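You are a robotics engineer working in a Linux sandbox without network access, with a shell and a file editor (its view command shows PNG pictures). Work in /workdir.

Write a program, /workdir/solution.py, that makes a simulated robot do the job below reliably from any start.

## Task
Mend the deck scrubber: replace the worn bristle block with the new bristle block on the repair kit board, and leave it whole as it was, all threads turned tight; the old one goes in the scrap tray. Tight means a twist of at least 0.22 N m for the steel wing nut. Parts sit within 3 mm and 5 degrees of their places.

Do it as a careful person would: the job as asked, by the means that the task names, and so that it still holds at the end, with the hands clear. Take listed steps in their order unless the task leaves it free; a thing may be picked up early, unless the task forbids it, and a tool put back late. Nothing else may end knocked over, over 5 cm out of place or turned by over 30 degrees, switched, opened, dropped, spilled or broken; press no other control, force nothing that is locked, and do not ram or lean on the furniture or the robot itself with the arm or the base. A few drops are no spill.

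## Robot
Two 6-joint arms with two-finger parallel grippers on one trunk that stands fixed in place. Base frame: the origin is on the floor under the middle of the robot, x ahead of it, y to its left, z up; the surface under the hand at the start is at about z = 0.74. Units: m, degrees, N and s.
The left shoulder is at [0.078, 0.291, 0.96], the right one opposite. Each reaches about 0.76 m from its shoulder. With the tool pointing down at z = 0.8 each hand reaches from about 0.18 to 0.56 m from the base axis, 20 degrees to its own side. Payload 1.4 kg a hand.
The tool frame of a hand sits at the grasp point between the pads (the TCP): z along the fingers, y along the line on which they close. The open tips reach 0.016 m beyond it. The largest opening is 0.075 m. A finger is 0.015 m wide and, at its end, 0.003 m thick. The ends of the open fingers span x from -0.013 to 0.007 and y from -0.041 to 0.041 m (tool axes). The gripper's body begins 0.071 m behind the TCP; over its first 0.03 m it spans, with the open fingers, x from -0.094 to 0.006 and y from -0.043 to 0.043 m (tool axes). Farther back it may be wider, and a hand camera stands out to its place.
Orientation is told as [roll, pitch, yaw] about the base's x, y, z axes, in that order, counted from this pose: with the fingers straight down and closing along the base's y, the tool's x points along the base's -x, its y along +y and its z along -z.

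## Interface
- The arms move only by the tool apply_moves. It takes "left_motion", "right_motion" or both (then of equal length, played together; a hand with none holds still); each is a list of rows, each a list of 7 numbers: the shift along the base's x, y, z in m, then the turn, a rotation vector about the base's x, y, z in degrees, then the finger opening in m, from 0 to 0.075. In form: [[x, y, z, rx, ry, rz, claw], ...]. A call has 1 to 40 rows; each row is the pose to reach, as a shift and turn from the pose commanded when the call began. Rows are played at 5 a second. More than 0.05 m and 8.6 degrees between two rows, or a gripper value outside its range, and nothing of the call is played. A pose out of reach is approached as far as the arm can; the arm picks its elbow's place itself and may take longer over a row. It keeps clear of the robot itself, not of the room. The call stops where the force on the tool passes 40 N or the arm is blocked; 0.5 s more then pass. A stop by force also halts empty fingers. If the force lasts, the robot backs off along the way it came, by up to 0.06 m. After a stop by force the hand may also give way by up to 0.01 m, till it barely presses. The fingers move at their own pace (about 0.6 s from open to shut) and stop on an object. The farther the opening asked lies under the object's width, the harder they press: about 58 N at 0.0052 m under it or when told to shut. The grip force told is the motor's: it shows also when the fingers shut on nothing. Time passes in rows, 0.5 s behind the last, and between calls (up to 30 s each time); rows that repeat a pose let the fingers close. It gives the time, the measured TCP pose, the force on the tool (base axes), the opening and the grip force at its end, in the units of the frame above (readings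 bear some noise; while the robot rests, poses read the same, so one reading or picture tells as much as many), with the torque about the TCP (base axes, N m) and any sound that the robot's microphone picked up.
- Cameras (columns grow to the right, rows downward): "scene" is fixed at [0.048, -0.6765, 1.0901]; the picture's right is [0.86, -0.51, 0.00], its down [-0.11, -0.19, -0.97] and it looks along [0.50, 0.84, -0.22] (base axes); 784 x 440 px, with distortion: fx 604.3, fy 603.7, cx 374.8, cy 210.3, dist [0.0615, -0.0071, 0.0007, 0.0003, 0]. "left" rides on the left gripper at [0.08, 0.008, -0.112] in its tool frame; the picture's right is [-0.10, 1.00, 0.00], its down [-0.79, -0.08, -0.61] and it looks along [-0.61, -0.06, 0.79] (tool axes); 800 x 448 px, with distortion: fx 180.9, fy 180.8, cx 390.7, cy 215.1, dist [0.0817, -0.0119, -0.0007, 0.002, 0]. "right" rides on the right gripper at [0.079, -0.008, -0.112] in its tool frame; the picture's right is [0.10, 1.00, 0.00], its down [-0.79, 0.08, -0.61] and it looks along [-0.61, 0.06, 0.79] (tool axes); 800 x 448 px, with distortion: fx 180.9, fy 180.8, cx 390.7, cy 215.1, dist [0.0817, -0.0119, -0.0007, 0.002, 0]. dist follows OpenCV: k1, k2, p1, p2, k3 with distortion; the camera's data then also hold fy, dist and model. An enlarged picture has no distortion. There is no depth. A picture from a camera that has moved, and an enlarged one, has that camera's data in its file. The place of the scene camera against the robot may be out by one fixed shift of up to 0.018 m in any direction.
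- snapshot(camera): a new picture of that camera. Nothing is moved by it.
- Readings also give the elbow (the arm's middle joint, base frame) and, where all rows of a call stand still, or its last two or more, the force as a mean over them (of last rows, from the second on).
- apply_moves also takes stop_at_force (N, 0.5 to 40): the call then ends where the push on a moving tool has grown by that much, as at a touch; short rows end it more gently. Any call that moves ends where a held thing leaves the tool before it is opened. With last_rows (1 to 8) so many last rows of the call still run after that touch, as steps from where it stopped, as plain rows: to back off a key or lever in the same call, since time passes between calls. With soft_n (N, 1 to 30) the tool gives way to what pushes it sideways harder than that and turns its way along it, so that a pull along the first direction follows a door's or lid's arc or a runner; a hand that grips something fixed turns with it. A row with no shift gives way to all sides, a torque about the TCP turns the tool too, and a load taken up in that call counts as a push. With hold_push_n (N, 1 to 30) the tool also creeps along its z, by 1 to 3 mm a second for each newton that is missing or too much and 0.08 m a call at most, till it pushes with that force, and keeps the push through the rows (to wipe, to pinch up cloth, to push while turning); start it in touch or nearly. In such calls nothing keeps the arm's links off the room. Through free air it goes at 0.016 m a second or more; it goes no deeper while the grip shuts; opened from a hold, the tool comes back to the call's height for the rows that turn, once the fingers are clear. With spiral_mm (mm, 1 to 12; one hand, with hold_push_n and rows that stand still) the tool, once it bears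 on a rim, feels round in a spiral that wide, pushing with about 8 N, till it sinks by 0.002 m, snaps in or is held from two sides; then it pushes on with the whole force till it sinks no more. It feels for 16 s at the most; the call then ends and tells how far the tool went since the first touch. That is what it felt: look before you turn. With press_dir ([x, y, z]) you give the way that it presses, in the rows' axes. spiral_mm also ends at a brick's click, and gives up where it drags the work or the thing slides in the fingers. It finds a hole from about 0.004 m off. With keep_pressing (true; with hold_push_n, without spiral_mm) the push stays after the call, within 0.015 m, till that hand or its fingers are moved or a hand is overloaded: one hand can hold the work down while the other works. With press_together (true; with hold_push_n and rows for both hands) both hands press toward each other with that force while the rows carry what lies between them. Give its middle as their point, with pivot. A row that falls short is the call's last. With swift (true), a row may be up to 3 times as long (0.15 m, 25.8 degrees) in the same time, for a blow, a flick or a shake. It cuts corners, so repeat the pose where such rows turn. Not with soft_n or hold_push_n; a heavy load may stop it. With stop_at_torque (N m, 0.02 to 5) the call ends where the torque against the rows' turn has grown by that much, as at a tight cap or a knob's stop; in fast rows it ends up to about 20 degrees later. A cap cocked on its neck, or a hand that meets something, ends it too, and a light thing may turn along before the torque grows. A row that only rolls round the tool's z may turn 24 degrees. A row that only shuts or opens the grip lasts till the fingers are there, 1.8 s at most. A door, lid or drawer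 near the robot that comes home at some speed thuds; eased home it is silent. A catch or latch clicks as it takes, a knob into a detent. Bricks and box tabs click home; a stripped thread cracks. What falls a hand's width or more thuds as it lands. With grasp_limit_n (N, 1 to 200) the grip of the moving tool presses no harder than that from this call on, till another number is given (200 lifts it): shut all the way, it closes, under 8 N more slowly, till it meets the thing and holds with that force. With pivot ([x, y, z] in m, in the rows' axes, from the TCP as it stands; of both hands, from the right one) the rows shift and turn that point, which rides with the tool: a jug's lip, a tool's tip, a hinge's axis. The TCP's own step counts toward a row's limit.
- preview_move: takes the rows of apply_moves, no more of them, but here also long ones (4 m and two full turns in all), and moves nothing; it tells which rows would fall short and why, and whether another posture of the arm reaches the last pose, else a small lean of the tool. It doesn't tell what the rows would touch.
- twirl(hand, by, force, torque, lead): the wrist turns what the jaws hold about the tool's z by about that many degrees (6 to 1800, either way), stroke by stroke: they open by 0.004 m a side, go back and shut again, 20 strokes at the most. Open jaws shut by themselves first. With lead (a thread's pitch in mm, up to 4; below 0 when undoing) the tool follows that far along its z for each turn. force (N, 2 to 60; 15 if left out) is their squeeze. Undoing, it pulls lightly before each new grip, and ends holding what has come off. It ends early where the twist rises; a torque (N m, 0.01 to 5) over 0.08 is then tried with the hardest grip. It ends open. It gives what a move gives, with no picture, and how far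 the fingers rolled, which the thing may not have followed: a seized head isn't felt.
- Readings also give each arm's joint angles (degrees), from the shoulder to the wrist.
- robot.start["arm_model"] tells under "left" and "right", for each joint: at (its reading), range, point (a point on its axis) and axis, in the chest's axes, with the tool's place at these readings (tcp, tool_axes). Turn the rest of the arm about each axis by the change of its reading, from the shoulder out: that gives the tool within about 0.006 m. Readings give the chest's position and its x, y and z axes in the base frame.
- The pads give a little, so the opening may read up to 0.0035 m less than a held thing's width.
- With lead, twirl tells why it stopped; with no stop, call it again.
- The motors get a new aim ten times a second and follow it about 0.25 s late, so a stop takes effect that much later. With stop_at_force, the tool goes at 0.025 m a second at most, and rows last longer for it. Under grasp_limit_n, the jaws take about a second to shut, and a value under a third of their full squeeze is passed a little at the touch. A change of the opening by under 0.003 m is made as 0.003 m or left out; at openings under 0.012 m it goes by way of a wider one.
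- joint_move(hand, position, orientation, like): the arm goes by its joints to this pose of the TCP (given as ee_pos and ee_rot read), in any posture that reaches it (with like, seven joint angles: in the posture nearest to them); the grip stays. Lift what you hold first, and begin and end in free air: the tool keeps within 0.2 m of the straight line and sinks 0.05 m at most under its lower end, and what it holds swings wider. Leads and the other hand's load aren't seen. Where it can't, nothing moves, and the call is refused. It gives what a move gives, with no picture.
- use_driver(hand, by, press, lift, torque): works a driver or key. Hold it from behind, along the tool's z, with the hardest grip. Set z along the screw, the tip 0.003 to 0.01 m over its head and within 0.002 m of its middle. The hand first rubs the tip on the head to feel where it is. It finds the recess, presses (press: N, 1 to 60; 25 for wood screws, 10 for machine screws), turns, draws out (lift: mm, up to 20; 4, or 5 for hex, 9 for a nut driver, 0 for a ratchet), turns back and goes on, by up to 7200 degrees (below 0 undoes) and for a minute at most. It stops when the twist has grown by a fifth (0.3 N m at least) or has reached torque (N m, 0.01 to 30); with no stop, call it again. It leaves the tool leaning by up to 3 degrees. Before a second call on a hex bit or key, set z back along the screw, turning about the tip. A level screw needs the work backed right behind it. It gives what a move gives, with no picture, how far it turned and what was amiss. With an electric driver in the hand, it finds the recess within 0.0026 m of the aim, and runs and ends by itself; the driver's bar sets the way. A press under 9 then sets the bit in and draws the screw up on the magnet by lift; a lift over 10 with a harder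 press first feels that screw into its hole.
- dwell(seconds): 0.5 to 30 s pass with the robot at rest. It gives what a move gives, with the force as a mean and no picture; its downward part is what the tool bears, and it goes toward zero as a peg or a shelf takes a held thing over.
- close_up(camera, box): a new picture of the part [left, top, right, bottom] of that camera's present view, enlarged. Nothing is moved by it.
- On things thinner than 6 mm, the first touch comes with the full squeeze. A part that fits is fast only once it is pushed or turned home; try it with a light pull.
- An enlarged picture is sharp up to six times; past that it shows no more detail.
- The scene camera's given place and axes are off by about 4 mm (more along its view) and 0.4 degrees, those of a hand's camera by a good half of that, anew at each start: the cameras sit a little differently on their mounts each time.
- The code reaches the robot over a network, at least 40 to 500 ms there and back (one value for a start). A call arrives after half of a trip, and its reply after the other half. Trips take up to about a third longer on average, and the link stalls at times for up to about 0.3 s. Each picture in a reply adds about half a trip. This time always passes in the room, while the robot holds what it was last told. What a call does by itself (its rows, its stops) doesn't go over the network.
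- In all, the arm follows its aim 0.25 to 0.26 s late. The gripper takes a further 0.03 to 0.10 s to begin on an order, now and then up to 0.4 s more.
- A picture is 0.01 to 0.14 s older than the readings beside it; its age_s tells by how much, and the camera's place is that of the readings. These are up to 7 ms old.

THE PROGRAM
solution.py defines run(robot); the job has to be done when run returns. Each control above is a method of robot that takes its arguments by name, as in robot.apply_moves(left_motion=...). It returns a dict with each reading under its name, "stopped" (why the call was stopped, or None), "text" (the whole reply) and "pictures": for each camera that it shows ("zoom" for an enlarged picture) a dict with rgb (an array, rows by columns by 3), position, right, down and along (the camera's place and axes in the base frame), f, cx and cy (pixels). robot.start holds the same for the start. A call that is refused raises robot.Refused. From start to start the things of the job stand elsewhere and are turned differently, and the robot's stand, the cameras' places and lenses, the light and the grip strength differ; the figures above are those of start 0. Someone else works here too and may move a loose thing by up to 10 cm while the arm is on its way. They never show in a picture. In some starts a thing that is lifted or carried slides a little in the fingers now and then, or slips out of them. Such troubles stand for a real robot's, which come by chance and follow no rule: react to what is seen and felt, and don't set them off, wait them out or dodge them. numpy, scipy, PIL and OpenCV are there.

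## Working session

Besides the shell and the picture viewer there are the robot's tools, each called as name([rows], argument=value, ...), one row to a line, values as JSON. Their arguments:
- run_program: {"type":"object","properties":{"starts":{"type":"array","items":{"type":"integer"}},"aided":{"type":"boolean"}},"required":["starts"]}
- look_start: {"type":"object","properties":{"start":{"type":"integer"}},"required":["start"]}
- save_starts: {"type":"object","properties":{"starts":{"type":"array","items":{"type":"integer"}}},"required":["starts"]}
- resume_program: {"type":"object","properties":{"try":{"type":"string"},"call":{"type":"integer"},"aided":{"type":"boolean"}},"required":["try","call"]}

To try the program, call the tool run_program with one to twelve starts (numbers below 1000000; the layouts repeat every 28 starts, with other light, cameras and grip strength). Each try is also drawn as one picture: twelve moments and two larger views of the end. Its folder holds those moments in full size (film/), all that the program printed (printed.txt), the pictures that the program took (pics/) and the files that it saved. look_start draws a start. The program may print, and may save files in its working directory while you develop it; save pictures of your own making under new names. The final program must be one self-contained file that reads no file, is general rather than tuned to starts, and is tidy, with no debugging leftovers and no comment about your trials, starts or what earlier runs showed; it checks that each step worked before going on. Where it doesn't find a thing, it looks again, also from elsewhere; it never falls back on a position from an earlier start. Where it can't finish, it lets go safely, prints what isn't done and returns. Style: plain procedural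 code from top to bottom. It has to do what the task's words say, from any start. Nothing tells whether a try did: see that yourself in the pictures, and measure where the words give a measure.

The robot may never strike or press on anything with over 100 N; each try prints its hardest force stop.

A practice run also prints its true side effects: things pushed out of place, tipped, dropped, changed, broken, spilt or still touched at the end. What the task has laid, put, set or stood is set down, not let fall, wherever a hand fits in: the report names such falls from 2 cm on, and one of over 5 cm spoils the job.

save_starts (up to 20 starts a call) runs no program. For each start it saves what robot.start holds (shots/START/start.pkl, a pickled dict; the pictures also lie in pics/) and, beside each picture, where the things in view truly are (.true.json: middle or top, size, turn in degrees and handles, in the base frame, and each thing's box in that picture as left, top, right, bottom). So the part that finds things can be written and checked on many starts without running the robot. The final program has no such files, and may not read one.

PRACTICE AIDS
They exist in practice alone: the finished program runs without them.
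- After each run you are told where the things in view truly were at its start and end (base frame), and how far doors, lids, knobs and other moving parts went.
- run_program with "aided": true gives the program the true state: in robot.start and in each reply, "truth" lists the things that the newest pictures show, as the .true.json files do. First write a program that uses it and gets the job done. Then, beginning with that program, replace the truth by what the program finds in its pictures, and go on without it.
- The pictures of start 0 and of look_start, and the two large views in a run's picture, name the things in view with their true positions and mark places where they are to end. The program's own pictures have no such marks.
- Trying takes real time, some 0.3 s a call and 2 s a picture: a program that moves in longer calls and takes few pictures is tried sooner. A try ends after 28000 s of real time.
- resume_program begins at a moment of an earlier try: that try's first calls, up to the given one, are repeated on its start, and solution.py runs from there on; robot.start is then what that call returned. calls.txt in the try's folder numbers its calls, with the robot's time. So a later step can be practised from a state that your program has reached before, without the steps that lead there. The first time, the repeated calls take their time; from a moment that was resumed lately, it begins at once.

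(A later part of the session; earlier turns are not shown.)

run_program(starts=[311125,311126,311127,311128,311129,311130,311131,311132,311133,311135,311139,311140])

```text
start 311125: the program ran to its end; ended at 1099 s after 703 calls; force stops 0; side effects: none; picture: runs/055_start311125/film.png
truly, at the start (base frame, m): bristle block middle [0.407, 0.101, 0.787], turned -45.0 degrees; bristle block middle [0.447, 0.062, 0.787], turned -45.0 degrees; bristle block middle [0.589, -0.146, 0.775], turned -11.0 degrees; bristle block middle [0.526, -0.017, 0.787], turned -45.0 degrees; clamp bar middle [0.443, 0.018, 0.772], turned -45.0 degrees; steel wing nut middle [0.443, 0.018, 0.788], turned -45.0 degrees; worn bristle block middle [0.486, 0.022, 0.778], turned -45.0 degrees; scrap top [0.297, 0.205, 0.753], turned -45.0 degrees; scrap tray middle [0.297, 0.205, 0.763], turned -45.0 degrees; scrubber holder middle [0.458, 0.033, 0.769], turned -45.0 degrees; repair kit board middle [0.453, 0.028, 0.747], turned -45.0 degrees
truly, at the end (base frame, m): bristle block middle [0.407, 0.103, 0.787], turned -46.0 degrees; bristle block middle [0.446, 0.064, 0.787], turned -46.0 degrees; bristle block middle [0.487, 0.023, 0.787], turned -45.0 degrees; bristle block middle [0.525, -0.017, 0.787], turned -46.0 degrees; clamp bar middle [0.444, 0.019, 0.772], turned -46.0 degrees; steel wing nut middle [0.442, 0.019, 0.788], turned 55.0 degrees; worn bristle block middle [0.299, 0.208, 0.77], turned -46.0 degrees; scrap top [0.297, 0.206, 0.753], turned -45.0 degrees; scrap tray middle [0.297, 0.206, 0.763], turned -45.0 degrees; scrubber holder middle [0.458, 0.034, 0.769], turned -46.0 degrees; repair kit board middle [0.453, 0.029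, 0.747], turned -45.0 degrees
Taking up the step again, because the new block is not home.
The wing nut is tight: it withstands 0.57 N m.

start 311126: the program ran to its end; ended at 1372 s after 785 calls; force stops 0; side effects: none; picture: runs/055_start311126/film.png
truly, at the start (base frame, m): bristle block middle [0.51, 0.134, 0.787], turned -90.0 degrees; bristle block middle [0.51, 0.078, 0.787], turned -90.0 degrees; bristle block middle [0.495, -0.198, 0.775], turned 78.0 degrees; bristle block middle [0.51, -0.034, 0.787], turned -90.0 degrees; clamp bar middle [0.476, 0.05, 0.772], turned -90.0 degrees; steel wing nut middle [0.476, 0.05, 0.788], turned -90.0 degrees; worn bristle block middle [0.51, 0.022, 0.778], turned -90.0 degrees; scrap top [0.505, 0.285, 0.753], turned -90.0 degrees; blue work t-shirt middle [0.457, -0.553, 0.784], its own corners (two of the hem, then the upper outer ends) [[0.466, -0.647, 0.743], [0.439, -0.543, 0.742], [0.586, -0.634, 0.752], [0.398, -0.622, 0.741]], the middle of its top edge [0.49, -0.443, 0.745], 12% lying open; scrap tray middle [0.505, 0.285, 0.763], turned -90.0 degrees; scrubber holder middle [0.497, 0.05, 0.769], turned -90.0 degrees; repair kit board middle [0.49, 0.05, 0.747], turned -90.0 degrees
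truly, at the end (base frame, m): bristle block middle [0.511, 0.134, 0.787], turned -91.0 degrees; bristle block middle [0.51, 0.079, 0.787], turned -91.0 degrees; bristle block middle [0.51, 0.021, 0.787], turned -91.0 degrees; bristle block middle [0.509, -0.034, 0.787], turned -91.0 degrees; clamp bar middle [0.477, 0.049, 0.772], turned -91.0 degrees; steel wing nut middle [0.476, 0.05, 0.788], turned 9.0 degrees; worn bristle block middle [0.507, 0.282, 0.77], turned -93.0 degrees; scrap top [0.506, 0.285, 0.753], turned -90.0 degrees; scrap tray middle [0.506, 0.285, 0.763], turned -90.0 degrees; blue work t-shirt middle [0.457, -0.553, 0.784], its own corners (two of the hem, then the upper outer ends) [[0.466, -0.647, 0.743], [0.439, -0.543, 0.742], [0.586, -0.634, 0.752], [0.398, -0.622, 0.741]], the middle of its top edge [0.49, -0.443, 0.745], 12% lying open; scrubber holder middle [0.498, 0.05, 0.769], turned -91.0 degrees; repair kit board middle [0.49, 0.05, 0.747], turned -90.0 degrees
The wing nut is tight: it withstands 0.66 N m.

start 311127: the program ran to its end; ended at 1305 s after 797 calls; force stops 0; side effects: none; picture: runs/055_start311127/film.png
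truly, at the start (base frame, m): bristle block middle [0.51, 0.134, 0.787], turned -90.0 degrees; bristle block middle [0.51, 0.078, 0.787], turned -90.0 degrees; bristle block middle [0.587, -0.182, 0.775], turned 62.0 degrees; bristle block middle [0.51, -0.034, 0.787], turned -90.0 degrees; clamp bar middle [0.476, 0.05, 0.772], turned -90.0 degrees; steel wing nut middle [0.476, 0.05, 0.788], turned -90.0 degrees; worn bristle block middle [0.51, 0.022, 0.778], turned -90.0 degrees; scrap top [0.505, 0.285, 0.753], turned -90.0 degrees; scrubber holder middle [0.497, 0.05, 0.769], turned -90.0 degrees; repair kit board middle [0.49, 0.05, 0.747], turned -90.0 degrees; scrap tray middle [0.505, 0.285, 0.763], turned -90.0 degrees
truly, at the end (base frame, m): bristle block middle [0.51, 0.134, 0.787], turned -90.0 degrees; bristle block middle [0.509, 0.079, 0.787], turned -91.0 degrees; bristle block middle [0.509, 0.022, 0.787], turned -90.0 degrees; bristle block middle [0.509, -0.033, 0.787], turned -90.0 degrees; clamp bar middle [0.475, 0.049, 0.772], turned -90.0 degrees; steel wing nut middle [0.476, 0.05, 0.788], turned 9.0 degrees; worn bristle block middle [0.507, 0.283, 0.77], turned -87.0 degrees; scrap top [0.505, 0.285, 0.753], turned -90.0 degrees; scrap tray middle [0.505, 0.285, 0.763], turned -90.0 degrees; blue work t-shirt middle [0.457, -0.553, 0.784], its own corners (two of the hem, then the upper outer ends) [[0.466, -0.647, 0.743], [0.439, -0.543, 0.742], [0.586, -0.634, 0.752], [0.398, -0.622, 0.741]], the middle of its top edge [0.49, -0.443, 0.745], 12% lying open; scrubber holder middle [0.497, 0.05, 0.769], turned -90.0 degrees; repair kit board middle [0.49, 0.05, 0.747], turned -90.0 degrees
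The wing nut is tight: it withstands 0.55 N m.

start 311128: the program ran to its end; ended at 1176 s after 755 calls; force stops 0; side effects: none; picture: runs/055_start311128/film.png
truly, at the start (base frame, m): bristle block middle [0.407, 0.102, 0.787], turned -45.0 degrees; bristle block middle [0.447, 0.062, 0.787], turned -45.0 degrees; bristle block middle [0.551, -0.124, 0.775], turned -136.0 degrees; bristle block middle [0.526, -0.017, 0.787], turned -45.0 degrees; clamp bar middle [0.443, 0.018, 0.772], turned -45.0 degrees; steel wing nut middle [0.443, 0.018, 0.788], turned -45.0 degrees; worn bristle block middle [0.486, 0.022, 0.778], turned -45.0 degrees; scrap top [0.297, 0.205, 0.753], turned -45.0 degrees; scrap tray middle [0.297, 0.205, 0.763], turned -45.0 degrees; scrubber holder middle [0.458, 0.034, 0.769], turned -45.0 degrees; repair kit board middle [0.453, 0.028, 0.747], turned -45.0 degrees
truly, at the end (base frame, m): bristle block middle [0.406, 0.102, 0.787], turned -45.0 degrees; bristle block middle [0.445, 0.062, 0.787], turned -46.0 degrees; bristle block middle [0.485, 0.022, 0.787], turned -45.0 degrees; bristle block middle [0.525, -0.018, 0.787], turned -45.0 degrees; clamp bar middle [0.442, 0.018, 0.772], turned -45.0 degrees; steel wing nut middle [0.441, 0.018, 0.788], turned 57.0 degrees; worn bristle block middle [0.299, 0.208, 0.77], turned -45.0 degrees; scrap top [0.296, 0.205, 0.753], turned -45.0 degrees; scrap tray middle [0.296, 0.205, 0.763], turned -45.0 degrees; scrubber holder middle [0.457, 0.034, 0.769], turned -45.0 degrees; repair kit board middle [0.452, 0.028, 0.747], turned -45.0 degrees
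Taking up the step again, because the new block is not where it was.
Taking up the step again, because the clamp bar slipped out of the fingers.
The wing nut is tight: it withstands 0.67 N m.

start 311129: the program ran to its end; ended at 1165 s after 730 calls; force stops 0; side effects: none; picture: runs/055_start311129/film.png
truly, at the start (base frame, m): bristle block middle [0.51, 0.134, 0.787], turned -90.0 degrees; bristle block middle [0.51, 0.078, 0.787], turned -90.0 degrees; bristle block middle [0.562, -0.224, 0.775], turned 55.0 degrees; bristle block middle [0.51, -0.034, 0.787], turned -90.0 degrees; clamp bar middle [0.476, 0.05, 0.772], turned -90.0 degrees; steel wing nut middle [0.476, 0.05, 0.788], turned -90.0 degrees; worn bristle block middle [0.51, 0.022, 0.778], turned -90.0 degrees; scrap top [0.505, 0.285, 0.753], turned -90.0 degrees; scrap tray middle [0.505, 0.285, 0.763], turned -90.0 degrees; blue work t-shirt middle [0.457, -0.553, 0.784], its own corners (two of the hem, then the upper outer ends) [[0.466, -0.647, 0.743], [0.439, -0.543, 0.742], [0.586, -0.634, 0.752], [0.398, -0.622, 0.741]], the middle of its top edge [0.49, -0.443, 0.745], 12% lying open; scrubber holder middle [0.497, 0.05, 0.769], turned -90.0 degrees; repair kit board middle [0.49, 0.05, 0.747], turned -90.0 degrees
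truly, at the end (base frame, m): bristle block middle [0.51, 0.134, 0.787], turned -90.0 degrees; bristle block middle [0.51, 0.078, 0.787], turned -91.0 degrees; bristle block middle [0.509, 0.021, 0.787], turned -90.0 degrees; bristle block middle [0.509, -0.034, 0.787], turned -91.0 degrees; clamp bar middle [0.475, 0.049, 0.772], turned -90.0 degrees; steel wing nut middle [0.476, 0.05, 0.788], turned 11.0 degrees; worn bristle block middle [0.503, 0.284, 0.77], turned -90.0 degrees; scrap top [0.505, 0.285, 0.753], turned -90.0 degrees; scrap tray middle [0.505, 0.285, 0.763], turned -90.0 degrees; blue work t-shirt middle [0.457, -0.553, 0.784], its own corners (two of the hem, then the upper outer ends) [[0.466, -0.647, 0.743], [0.439, -0.543, 0.742], [0.586, -0.634, 0.752], [0.398, -0.622, 0.741]], the middle of its top edge [0.49, -0.443, 0.745], 12% lying open; scrubber holder middle [0.497, 0.05, 0.769], turned -91.0 degrees; repair kit board middle [0.49, 0.05, 0.747], turned -90.0 degrees
The wing nut is tight: it withstands 0.65 N m.

start 311130: the program ran to its end; ended at 1158 s after 786 calls; force stops 0; side effects: none; picture: runs/055_start311130/film.png
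truly, at the start (base frame, m): bristle block middle [0.51, 0.134, 0.787], turned -90.0 degrees; bristle block middle [0.51, 0.078, 0.787], turned -90.0 degrees; bristle block middle [0.449, -0.2, 0.775], turned 124.0 degrees; bristle block middle [0.51, -0.034, 0.787], turned -90.0 degrees; clamp bar middle [0.476, 0.05, 0.772], turned -90.0 degrees; steel wing nut middle [0.476, 0.05, 0.788], turned -90.0 degrees; worn bristle block middle [0.51, 0.022, 0.778], turned -90.0 degrees; scrap top [0.505, 0.285, 0.753], turned -90.0 degrees; scrubber holder middle [0.497, 0.05, 0.769], turned -90.0 degrees; repair kit board middle [0.49, 0.05, 0.747], turned -90.0 degrees; blue work t-shirt middle [0.457, -0.553, 0.784], its own corners (two of the hem, then the upper outer ends) [[0.466, -0.647, 0.743], [0.439, -0.543, 0.742], [0.586, -0.634, 0.752], [0.398, -0.622, 0.741]], the middle of its top edge [0.49, -0.443, 0.745], 12% lying open; scrap tray middle [0.505, 0.285, 0.763], turned -90.0 degrees
truly, at the end (base frame, m): bristle block middle [0.511, 0.134, 0.787], turned -90.0 degrees; bristle block middle [0.51, 0.078, 0.787], turned -91.0 degrees; bristle block middle [0.51, 0.021, 0.787], turned -90.0 degrees; bristle block middle [0.509, -0.034, 0.787], turned -91.0 degrees; clamp bar middle [0.476, 0.049, 0.772], turned -90.0 degrees; steel wing nut middle [0.476, 0.05, 0.788], turned 9.0 degrees; worn bristle block middle [0.508, 0.28, 0.77], turned -87.0 degrees; scrap top [0.506, 0.285, 0.753], turned -90.0 degrees; scrap tray middle [0.506, 0.285, 0.763], turned -90.0 degrees; blue work t-shirt middle [0.457, -0.553, 0.784], its own corners (two of the hem, then the upper outer ends) [[0.466, -0.647, 0.743], [0.439, -0.543, 0.742], [0.586, -0.634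, 0.752], [0.398, -0.622, 0.741]], the middle of its top edge [0.49, -0.443, 0.745], 12% lying open; scrubber holder middle [0.498, 0.05, 0.769], turned -90.0 degrees; repair kit board middle [0.49, 0.05, 0.747], turned -90.0 degrees
Taking up the step again, because the clamp bar slipped out of the fingers.
The wing nut is tight: it withstands 0.69 N m.

start 311131: the program ran to its end; ended at 1085 s after 738 calls; force stops 0; side effects: none; picture: runs/055_start311131/film.png
truly, at the start (base frame, m): bristle block middle [0.51, 0.134, 0.787], turned -90.0 degrees; bristle block middle [0.51, 0.078, 0.787], turned -90.0 degrees; bristle block middle [0.553, -0.152, 0.775], turned -175.0 degrees; bristle block middle [0.51, -0.034, 0.787], turned -90.0 degrees; clamp bar middle [0.476, 0.05, 0.772], turned -90.0 degrees; steel wing nut middle [0.476, 0.05, 0.788], turned -90.0 degrees; worn bristle block middle [0.51, 0.022, 0.778], turned -90.0 degrees; scrap top [0.505, 0.285, 0.753], turned -90.0 degrees; scrap tray middle [0.505, 0.285, 0.763], turned -90.0 degrees; scrubber holder middle [0.497, 0.05, 0.769], turned -90.0 degrees; repair kit board middle [0.49, 0.05, 0.747], turned -90.0 degrees
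truly, at the end (base frame, m): bristle block middle [0.51, 0.134, 0.787], turned -90.0 degrees; bristle block middle [0.51, 0.079, 0.787], turned -91.0 degrees; bristle block middle [0.509, 0.022, 0.787], turned -90.0 degrees; bristle block middle [0.509, -0.034, 0.787], turned -91.0 degrees; clamp bar middle [0.475, 0.049, 0.772], turned -90.0 degrees; steel wing nut middle [0.476, 0.05, 0.788], turned 13.0 degrees; worn bristle block middle [0.51, 0.283, 0.77], turned -87.0 degrees; scrap top [0.505, 0.285, 0.753], turned -90.0 degrees; scrap tray middle [0.505, 0.285, 0.763], turned -90.0 degrees; blue work t-shirt middle [0.457, -0.553, 0.784], its own corners (two of the hem, then the upper outer ends) [[0.466, -0.647, 0.743], [0.439, -0.543, 0.742], [0.586, -0.634, 0.752], [0.398, -0.622, 0.741]], the middle of its top edge [0.49, -0.443, 0.745], 12% lying open; scrubber holder middle [0.497, 0.05, 0.769], turned -90.0 degrees; repair kit board middle [0.49, 0.05, 0.747], turned -90.0 degrees
The wing nut is tight: it withstands 0.72 N m.

start 311132: the program ran to its end; ended at 1100 s after 742 calls; force stops 0; side effects: none; picture: runs/055_start311132/film.png
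truly, at the start (base frame, m): bristle block middle [0.407, 0.102, 0.787], turned -45.0 degrees; bristle block middle [0.447, 0.062, 0.787], turned -45.0 degrees; bristle block middle [0.56, -0.122, 0.775], turned -150.0 degrees; bristle block middle [0.526, -0.017, 0.787], turned -45.0 degrees; clamp bar middle [0.443, 0.018, 0.772], turned -45.0 degrees; steel wing nut middle [0.443, 0.018, 0.788], turned -45.0 degrees; worn bristle block middle [0.486, 0.022, 0.778], turned -45.0 degrees; scrap top [0.297, 0.205, 0.753], turned -45.0 degrees; scrap tray middle [0.297, 0.205, 0.763], turned -45.0 degrees; scrubber holder middle [0.458, 0.034, 0.769], turned -45.0 degrees; repair kit board middle [0.453, 0.028, 0.747], turned -45.0 degrees
truly, at the end (base frame, m): bristle block middle [0.407, 0.103, 0.787], turned -46.0 degrees; bristle block middle [0.446, 0.064, 0.787], turned -46.0 degrees; bristle block middle [0.487, 0.023, 0.787], turned -45.0 degrees; bristle block middle [0.525, -0.017, 0.787], turned -45.0 degrees; clamp bar middle [0.444, 0.019, 0.772], turned -46.0 degrees; steel wing nut middle [0.442, 0.019, 0.788], turned 49.0 degrees; worn bristle block middle [0.301, 0.203, 0.77], turned -45.0 degrees; scrap top [0.297, 0.206, 0.753], turned -45.0 degrees; scrap tray middle [0.297, 0.206, 0.763], turned -45.0 degrees; scrubber holder middle [0.458, 0.035, 0.769], turned -45.0 degrees; repair kit board middle [0.453, 0.029, 0.747], turned -45.0 degrees
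The wing nut is tight: it withstands 0.54 N m.

start 311133: the program ran to its end; ended at 1167 s after 737 calls; force stops 0; side effects: none; picture: runs/055_start311133/film.png
truly, at the start (base frame, m): bristle block middle [0.51, 0.134, 0.787], turned -90.0 degrees; bristle block middle [0.51, 0.078, 0.787], turned -90.0 degrees; bristle block middle [0.549, -0.188, 0.775], turned 74.0 degrees; bristle block middle [0.51, -0.034, 0.787], turned -90.0 degrees; clamp bar middle [0.476, 0.05, 0.772], turned -90.0 degrees; steel wing nut middle [0.476, 0.05, 0.788], turned -90.0 degrees; worn bristle block middle [0.51, 0.022, 0.778], turned -90.0 degrees; scrap top [0.505, 0.285, 0.753], turned -90.0 degrees; scrap tray middle [0.505, 0.285, 0.763], turned -90.0 degrees; scrubber holder middle [0.497, 0.05, 0.769], turned -90.0 degrees; repair kit board middle [0.49, 0.05, 0.747], turned -90.0 degrees
truly, at the end (base frame, m): bristle block middle [0.509, 0.134, 0.787], turned -90.0 degrees; bristle block middle [0.509, 0.079, 0.787], turned -91.0 degrees; bristle block middle [0.508, 0.022, 0.787], turned -90.0 degrees; bristle block middle [0.508, -0.033, 0.787], turned -90.0 degrees; clamp bar middle [0.474, 0.05, 0.772], turned -90.0 degrees; steel wing nut middle [0.475, 0.051, 0.788], turned 7.0 degrees; worn bristle block middle [0.503, 0.285, 0.77], turned -87.0 degrees; scrap top [0.504, 0.285, 0.753], turned -90.0 degrees; scrap tray middle [0.504, 0.285, 0.763], turned -90.0 degrees; blue work t-shirt middle [0.457, -0.553, 0.784], its own corners (two of the hem, then the upper outer ends) [[0.466, -0.647, 0.743], [0.439, -0.543, 0.742], [0.586, -0.634, 0.752], [0.398, -0.622, 0.741]], the middle of its top edge [0.49, -0.443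, 0.745], 12% lying open; scrubber holder middle [0.496, 0.051, 0.769], turned -90.0 degrees; repair kit board middle [0.489, 0.05, 0.747], turned -90.0 degrees
The wing nut is tight: it withstands 0.62 N m.

start 311135: the program ran to its end; ended at 1272 s after 819 calls; force stops 0; side effects: none; picture: runs/055_start311135/film.png
truly, at the start (base frame, m): bristle block middle [0.51, 0.134, 0.787], turned -90.0 degrees; bristle block middle [0.51, 0.078, 0.787], turned -90.0 degrees; bristle block middle [0.565, -0.121, 0.775], turned 102.0 degrees; bristle block middle [0.51, -0.034, 0.787], turned -90.0 degrees; clamp bar middle [0.476, 0.05, 0.772], turned -90.0 degrees; steel wing nut middle [0.476, 0.05, 0.788], turned -90.0 degrees; worn bristle block middle [0.51, 0.022, 0.778], turned -90.0 degrees; scrap top [0.505, 0.285, 0.753], turned -90.0 degrees; scrap tray middle [0.505, 0.285, 0.763], turned -90.0 degrees; scrubber holder middle [0.497, 0.05, 0.769], turned -90.0 degrees; repair kit board middle [0.49, 0.05, 0.747], turned -90.0 degrees
truly, at the end (base frame, m): bristle block middle [0.511, 0.134, 0.787], turned -91.0 degrees; bristle block middle [0.51, 0.079, 0.787], turned -90.0 degrees; bristle block middle [0.51, 0.021, 0.787], turned -90.0 degrees; bristle block middle [0.509, -0.034, 0.787], turned -91.0 degrees; clamp bar middle [0.477, 0.049, 0.772], turned -91.0 degrees; steel wing nut middle [0.476, 0.05, 0.788], turned 14.0 degrees; worn bristle block middle [0.506, 0.282, 0.77], turned -87.0 degrees; scrap top [0.505, 0.285, 0.753], turned -90.0 degrees; scrap tray middle [0.505, 0.285, 0.763], turned -90.0 degrees; blue work t-shirt middle [0.457, -0.553, 0.784], its own corners (two of the hem,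 then the upper outer ends) [[0.466, -0.647, 0.743], [0.439, -0.543, 0.742], [0.586, -0.634, 0.752], [0.398, -0.622, 0.741]], the middle of its top edge [0.49, -0.443, 0.745], 12% lying open; scrubber holder middle [0.498, 0.05, 0.769], turned -90.0 degrees; repair kit board middle [0.49, 0.05, 0.747], turned -90.0 degrees
Taking up the step again, because the clamp bar slipped out of the fingers.
Taking up the step again, because the clamp bar is not in its place.
The wing nut is tight: it withstands 0.60 N m.

start 311139: the program ran to its end; ended at 1405 s after 743 calls; force stops 0; side effects: none; picture: runs/055_start311139/film.png
truly, at the start (base frame, m): bristle block middle [0.407, 0.101, 0.787], turned -45.0 degrees; bristle block middle [0.447, 0.062, 0.787], turned -45.0 degrees; bristle block middle [0.623, -0.164, 0.775], turned 2.0 degrees; bristle block middle [0.526, -0.017, 0.787], turned -45.0 degrees; clamp bar middle [0.443, 0.018, 0.772], turned -45.0 degrees; steel wing nut middle [0.443, 0.018, 0.788], turned -45.0 degrees; worn bristle block middle [0.486, 0.022, 0.778], turned -45.0 degrees; scrap top [0.297, 0.205, 0.753], turned -45.0 degrees; scrap tray middle [0.297, 0.205, 0.763], turned -45.0 degrees; scrubber holder middle [0.458, 0.033, 0.769], turned -45.0 degrees; repair kit board middle [0.453, 0.028, 0.747], turned -45.0 degrees
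truly, at the end (base frame, m): bristle block middle [0.407, 0.102, 0.787], turned -45.0 degrees; bristle block middle [0.446, 0.062, 0.787], turned -46.0 degrees; bristle block middle [0.486, 0.021, 0.787], turned -45.0 degrees; bristle block middle [0.525, -0.018, 0.787], turned -45.0 degrees; clamp bar middle [0.442, 0.017, 0.772], turned -45.0 degrees; steel wing nut middle [0.442, 0.018, 0.788], turned 48.0 degrees; worn bristle block middle [0.301, 0.204, 0.77], turned -45.0 degrees; scrap top [0.297, 0.205, 0.753], turned -45.0 degrees; scrap tray middle [0.297, 0.205, 0.763], turned -45.0 degrees; scrubber holder middle [0.457, 0.033, 0.769], turned -45.0 degrees; repair kit board middle [0.452, 0.028, 0.747], turned -45.0 degrees
The wing nut is tight: it withstands 0.60 N m.

start 311140: the program ran to its end; ended at 1294 s after 726 calls; force stops 0; side effects: none; picture: runs/055_start311140/film.png
truly, at the start (base frame, m): bristle block middle [0.407, 0.101, 0.787], turned -45.0 degrees; bristle block middle [0.447, 0.062, 0.787], turned -45.0 degrees; bristle block middle [0.594, -0.132, 0.775], turned 170.0 degrees; bristle block middle [0.526, -0.017, 0.787], turned -45.0 degrees; clamp bar middle [0.443, 0.018, 0.772], turned -45.0 degrees; steel wing nut middle [0.443, 0.018, 0.788], turned -45.0 degrees; worn bristle block middle [0.486, 0.022, 0.778], turned -45.0 degrees; scrap top [0.297, 0.205, 0.753], turned -45.0 degrees; scrap tray middle [0.297, 0.205, 0.763], turned -45.0 degrees; scrubber holder middle [0.458, 0.033, 0.769], turned -45.0 degrees; repair kit board middle [0.453, 0.028, 0.747], turned -45.0 degrees
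truly, at the end (base frame, m): bristle block middle [0.408, 0.102, 0.787], turned -45.0 degrees; bristle block middle [0.446, 0.062, 0.787], turned -46.0 degrees; bristle block middle [0.487, 0.022, 0.787], turned -45.0 degrees; bristle block middle [0.525, -0.018, 0.787], turned -45.0 degrees; clamp bar middle [0.443, 0.017, 0.772], turned -46.0 degrees; steel wing nut middle [0.443, 0.018, 0.788], turned 48.0 degrees; worn bristle block middle [0.296, 0.203, 0.77], turned -45.0 degrees; scrap top [0.297, 0.205, 0.753], turned -45.0 degrees; scrap tray middle [0.297, 0.205, 0.763], turned -45.0 degrees; scrubber holder middle [0.458, 0.033, 0.769], turned -45.0 degrees; repair kit board middle [0.452, 0.028, 0.747], turned -45.0 degrees
Taking up the step again, because the new block is not where it was.
The wing nut is tight: it withstands 0.58 N m.
```

View /workdir/runs/055_start311135/film.png

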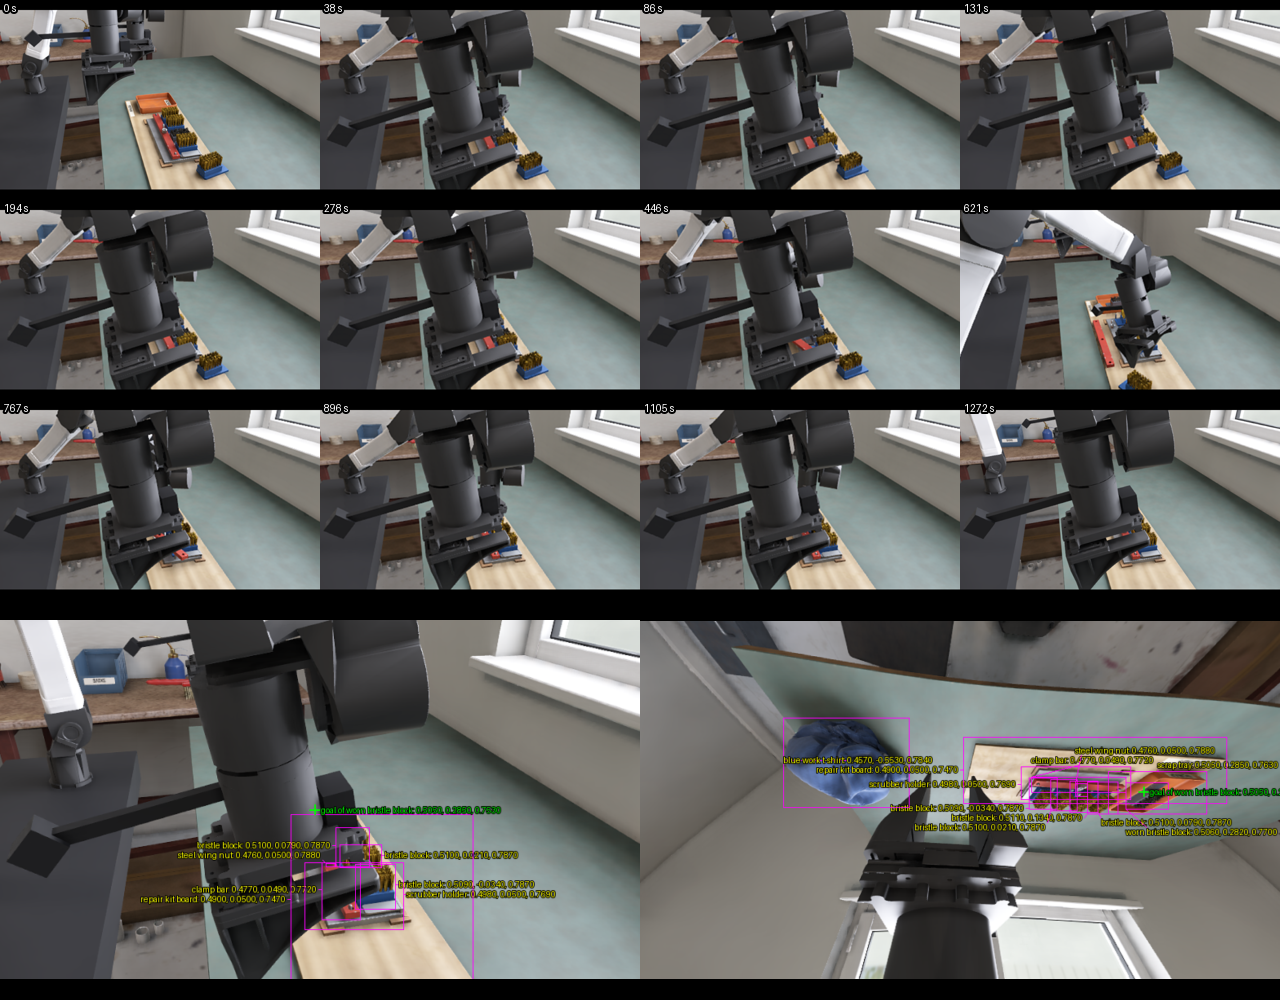

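```bash
cd /workdir; cmp solution.py runs/055_start311135/solution.py && cmp solution.py runs/054_start90025/solution.py && echo same; cat runs/05[45]_*/printed.txt | grep -v withstands | sort | uniq -c; grep -l "Taking up" runs/05[45]_*/printed.txt | wc -l; cat runs/05[45]_*/printed.txt | grep -o "0\.[0-9]* N m" | sort | sed -n '1p;$p'; grep -nE "^\s*#|  # " solution.py | grep -v -- "-----" | cut -c1-150
```

```text
same
      1 Taking up the step again, because the clamp bar is not in its place.
      4 Taking up the step again, because the clamp bar slipped out of the fingers.
      1 Taking up the step again, because the new block is not home.
      3 Taking up the step again, because the new block is not where it was.
      1 Taking up the step again, because the new block jams in the slot.
8
0.52 N m
0.72 N m
231:# A scene is a list of (shape, pose in the camera's frame).
461:# All goals are true tool poses in the holder's frame. Each hand learns from its own camera by how much its joints
462:# read wrong and where the holder stands (its `belief`: six joint offsets, then the holder's x, y, z and yaw).
1033:# Its angle is that of the wing which points to the blocks, and grows as it is undone.
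1296:# In its place the blocks leave room for the fingers only at its ends, and it is too heavy to be carried by one end.
1297:# So its left end is raised over the stud and swung out about the right pin; there it can be taken by its middle.
1298:# A stance is the bar's swing and pitch about that pin, and the lean of the fingers, between which the bar pivots.
```

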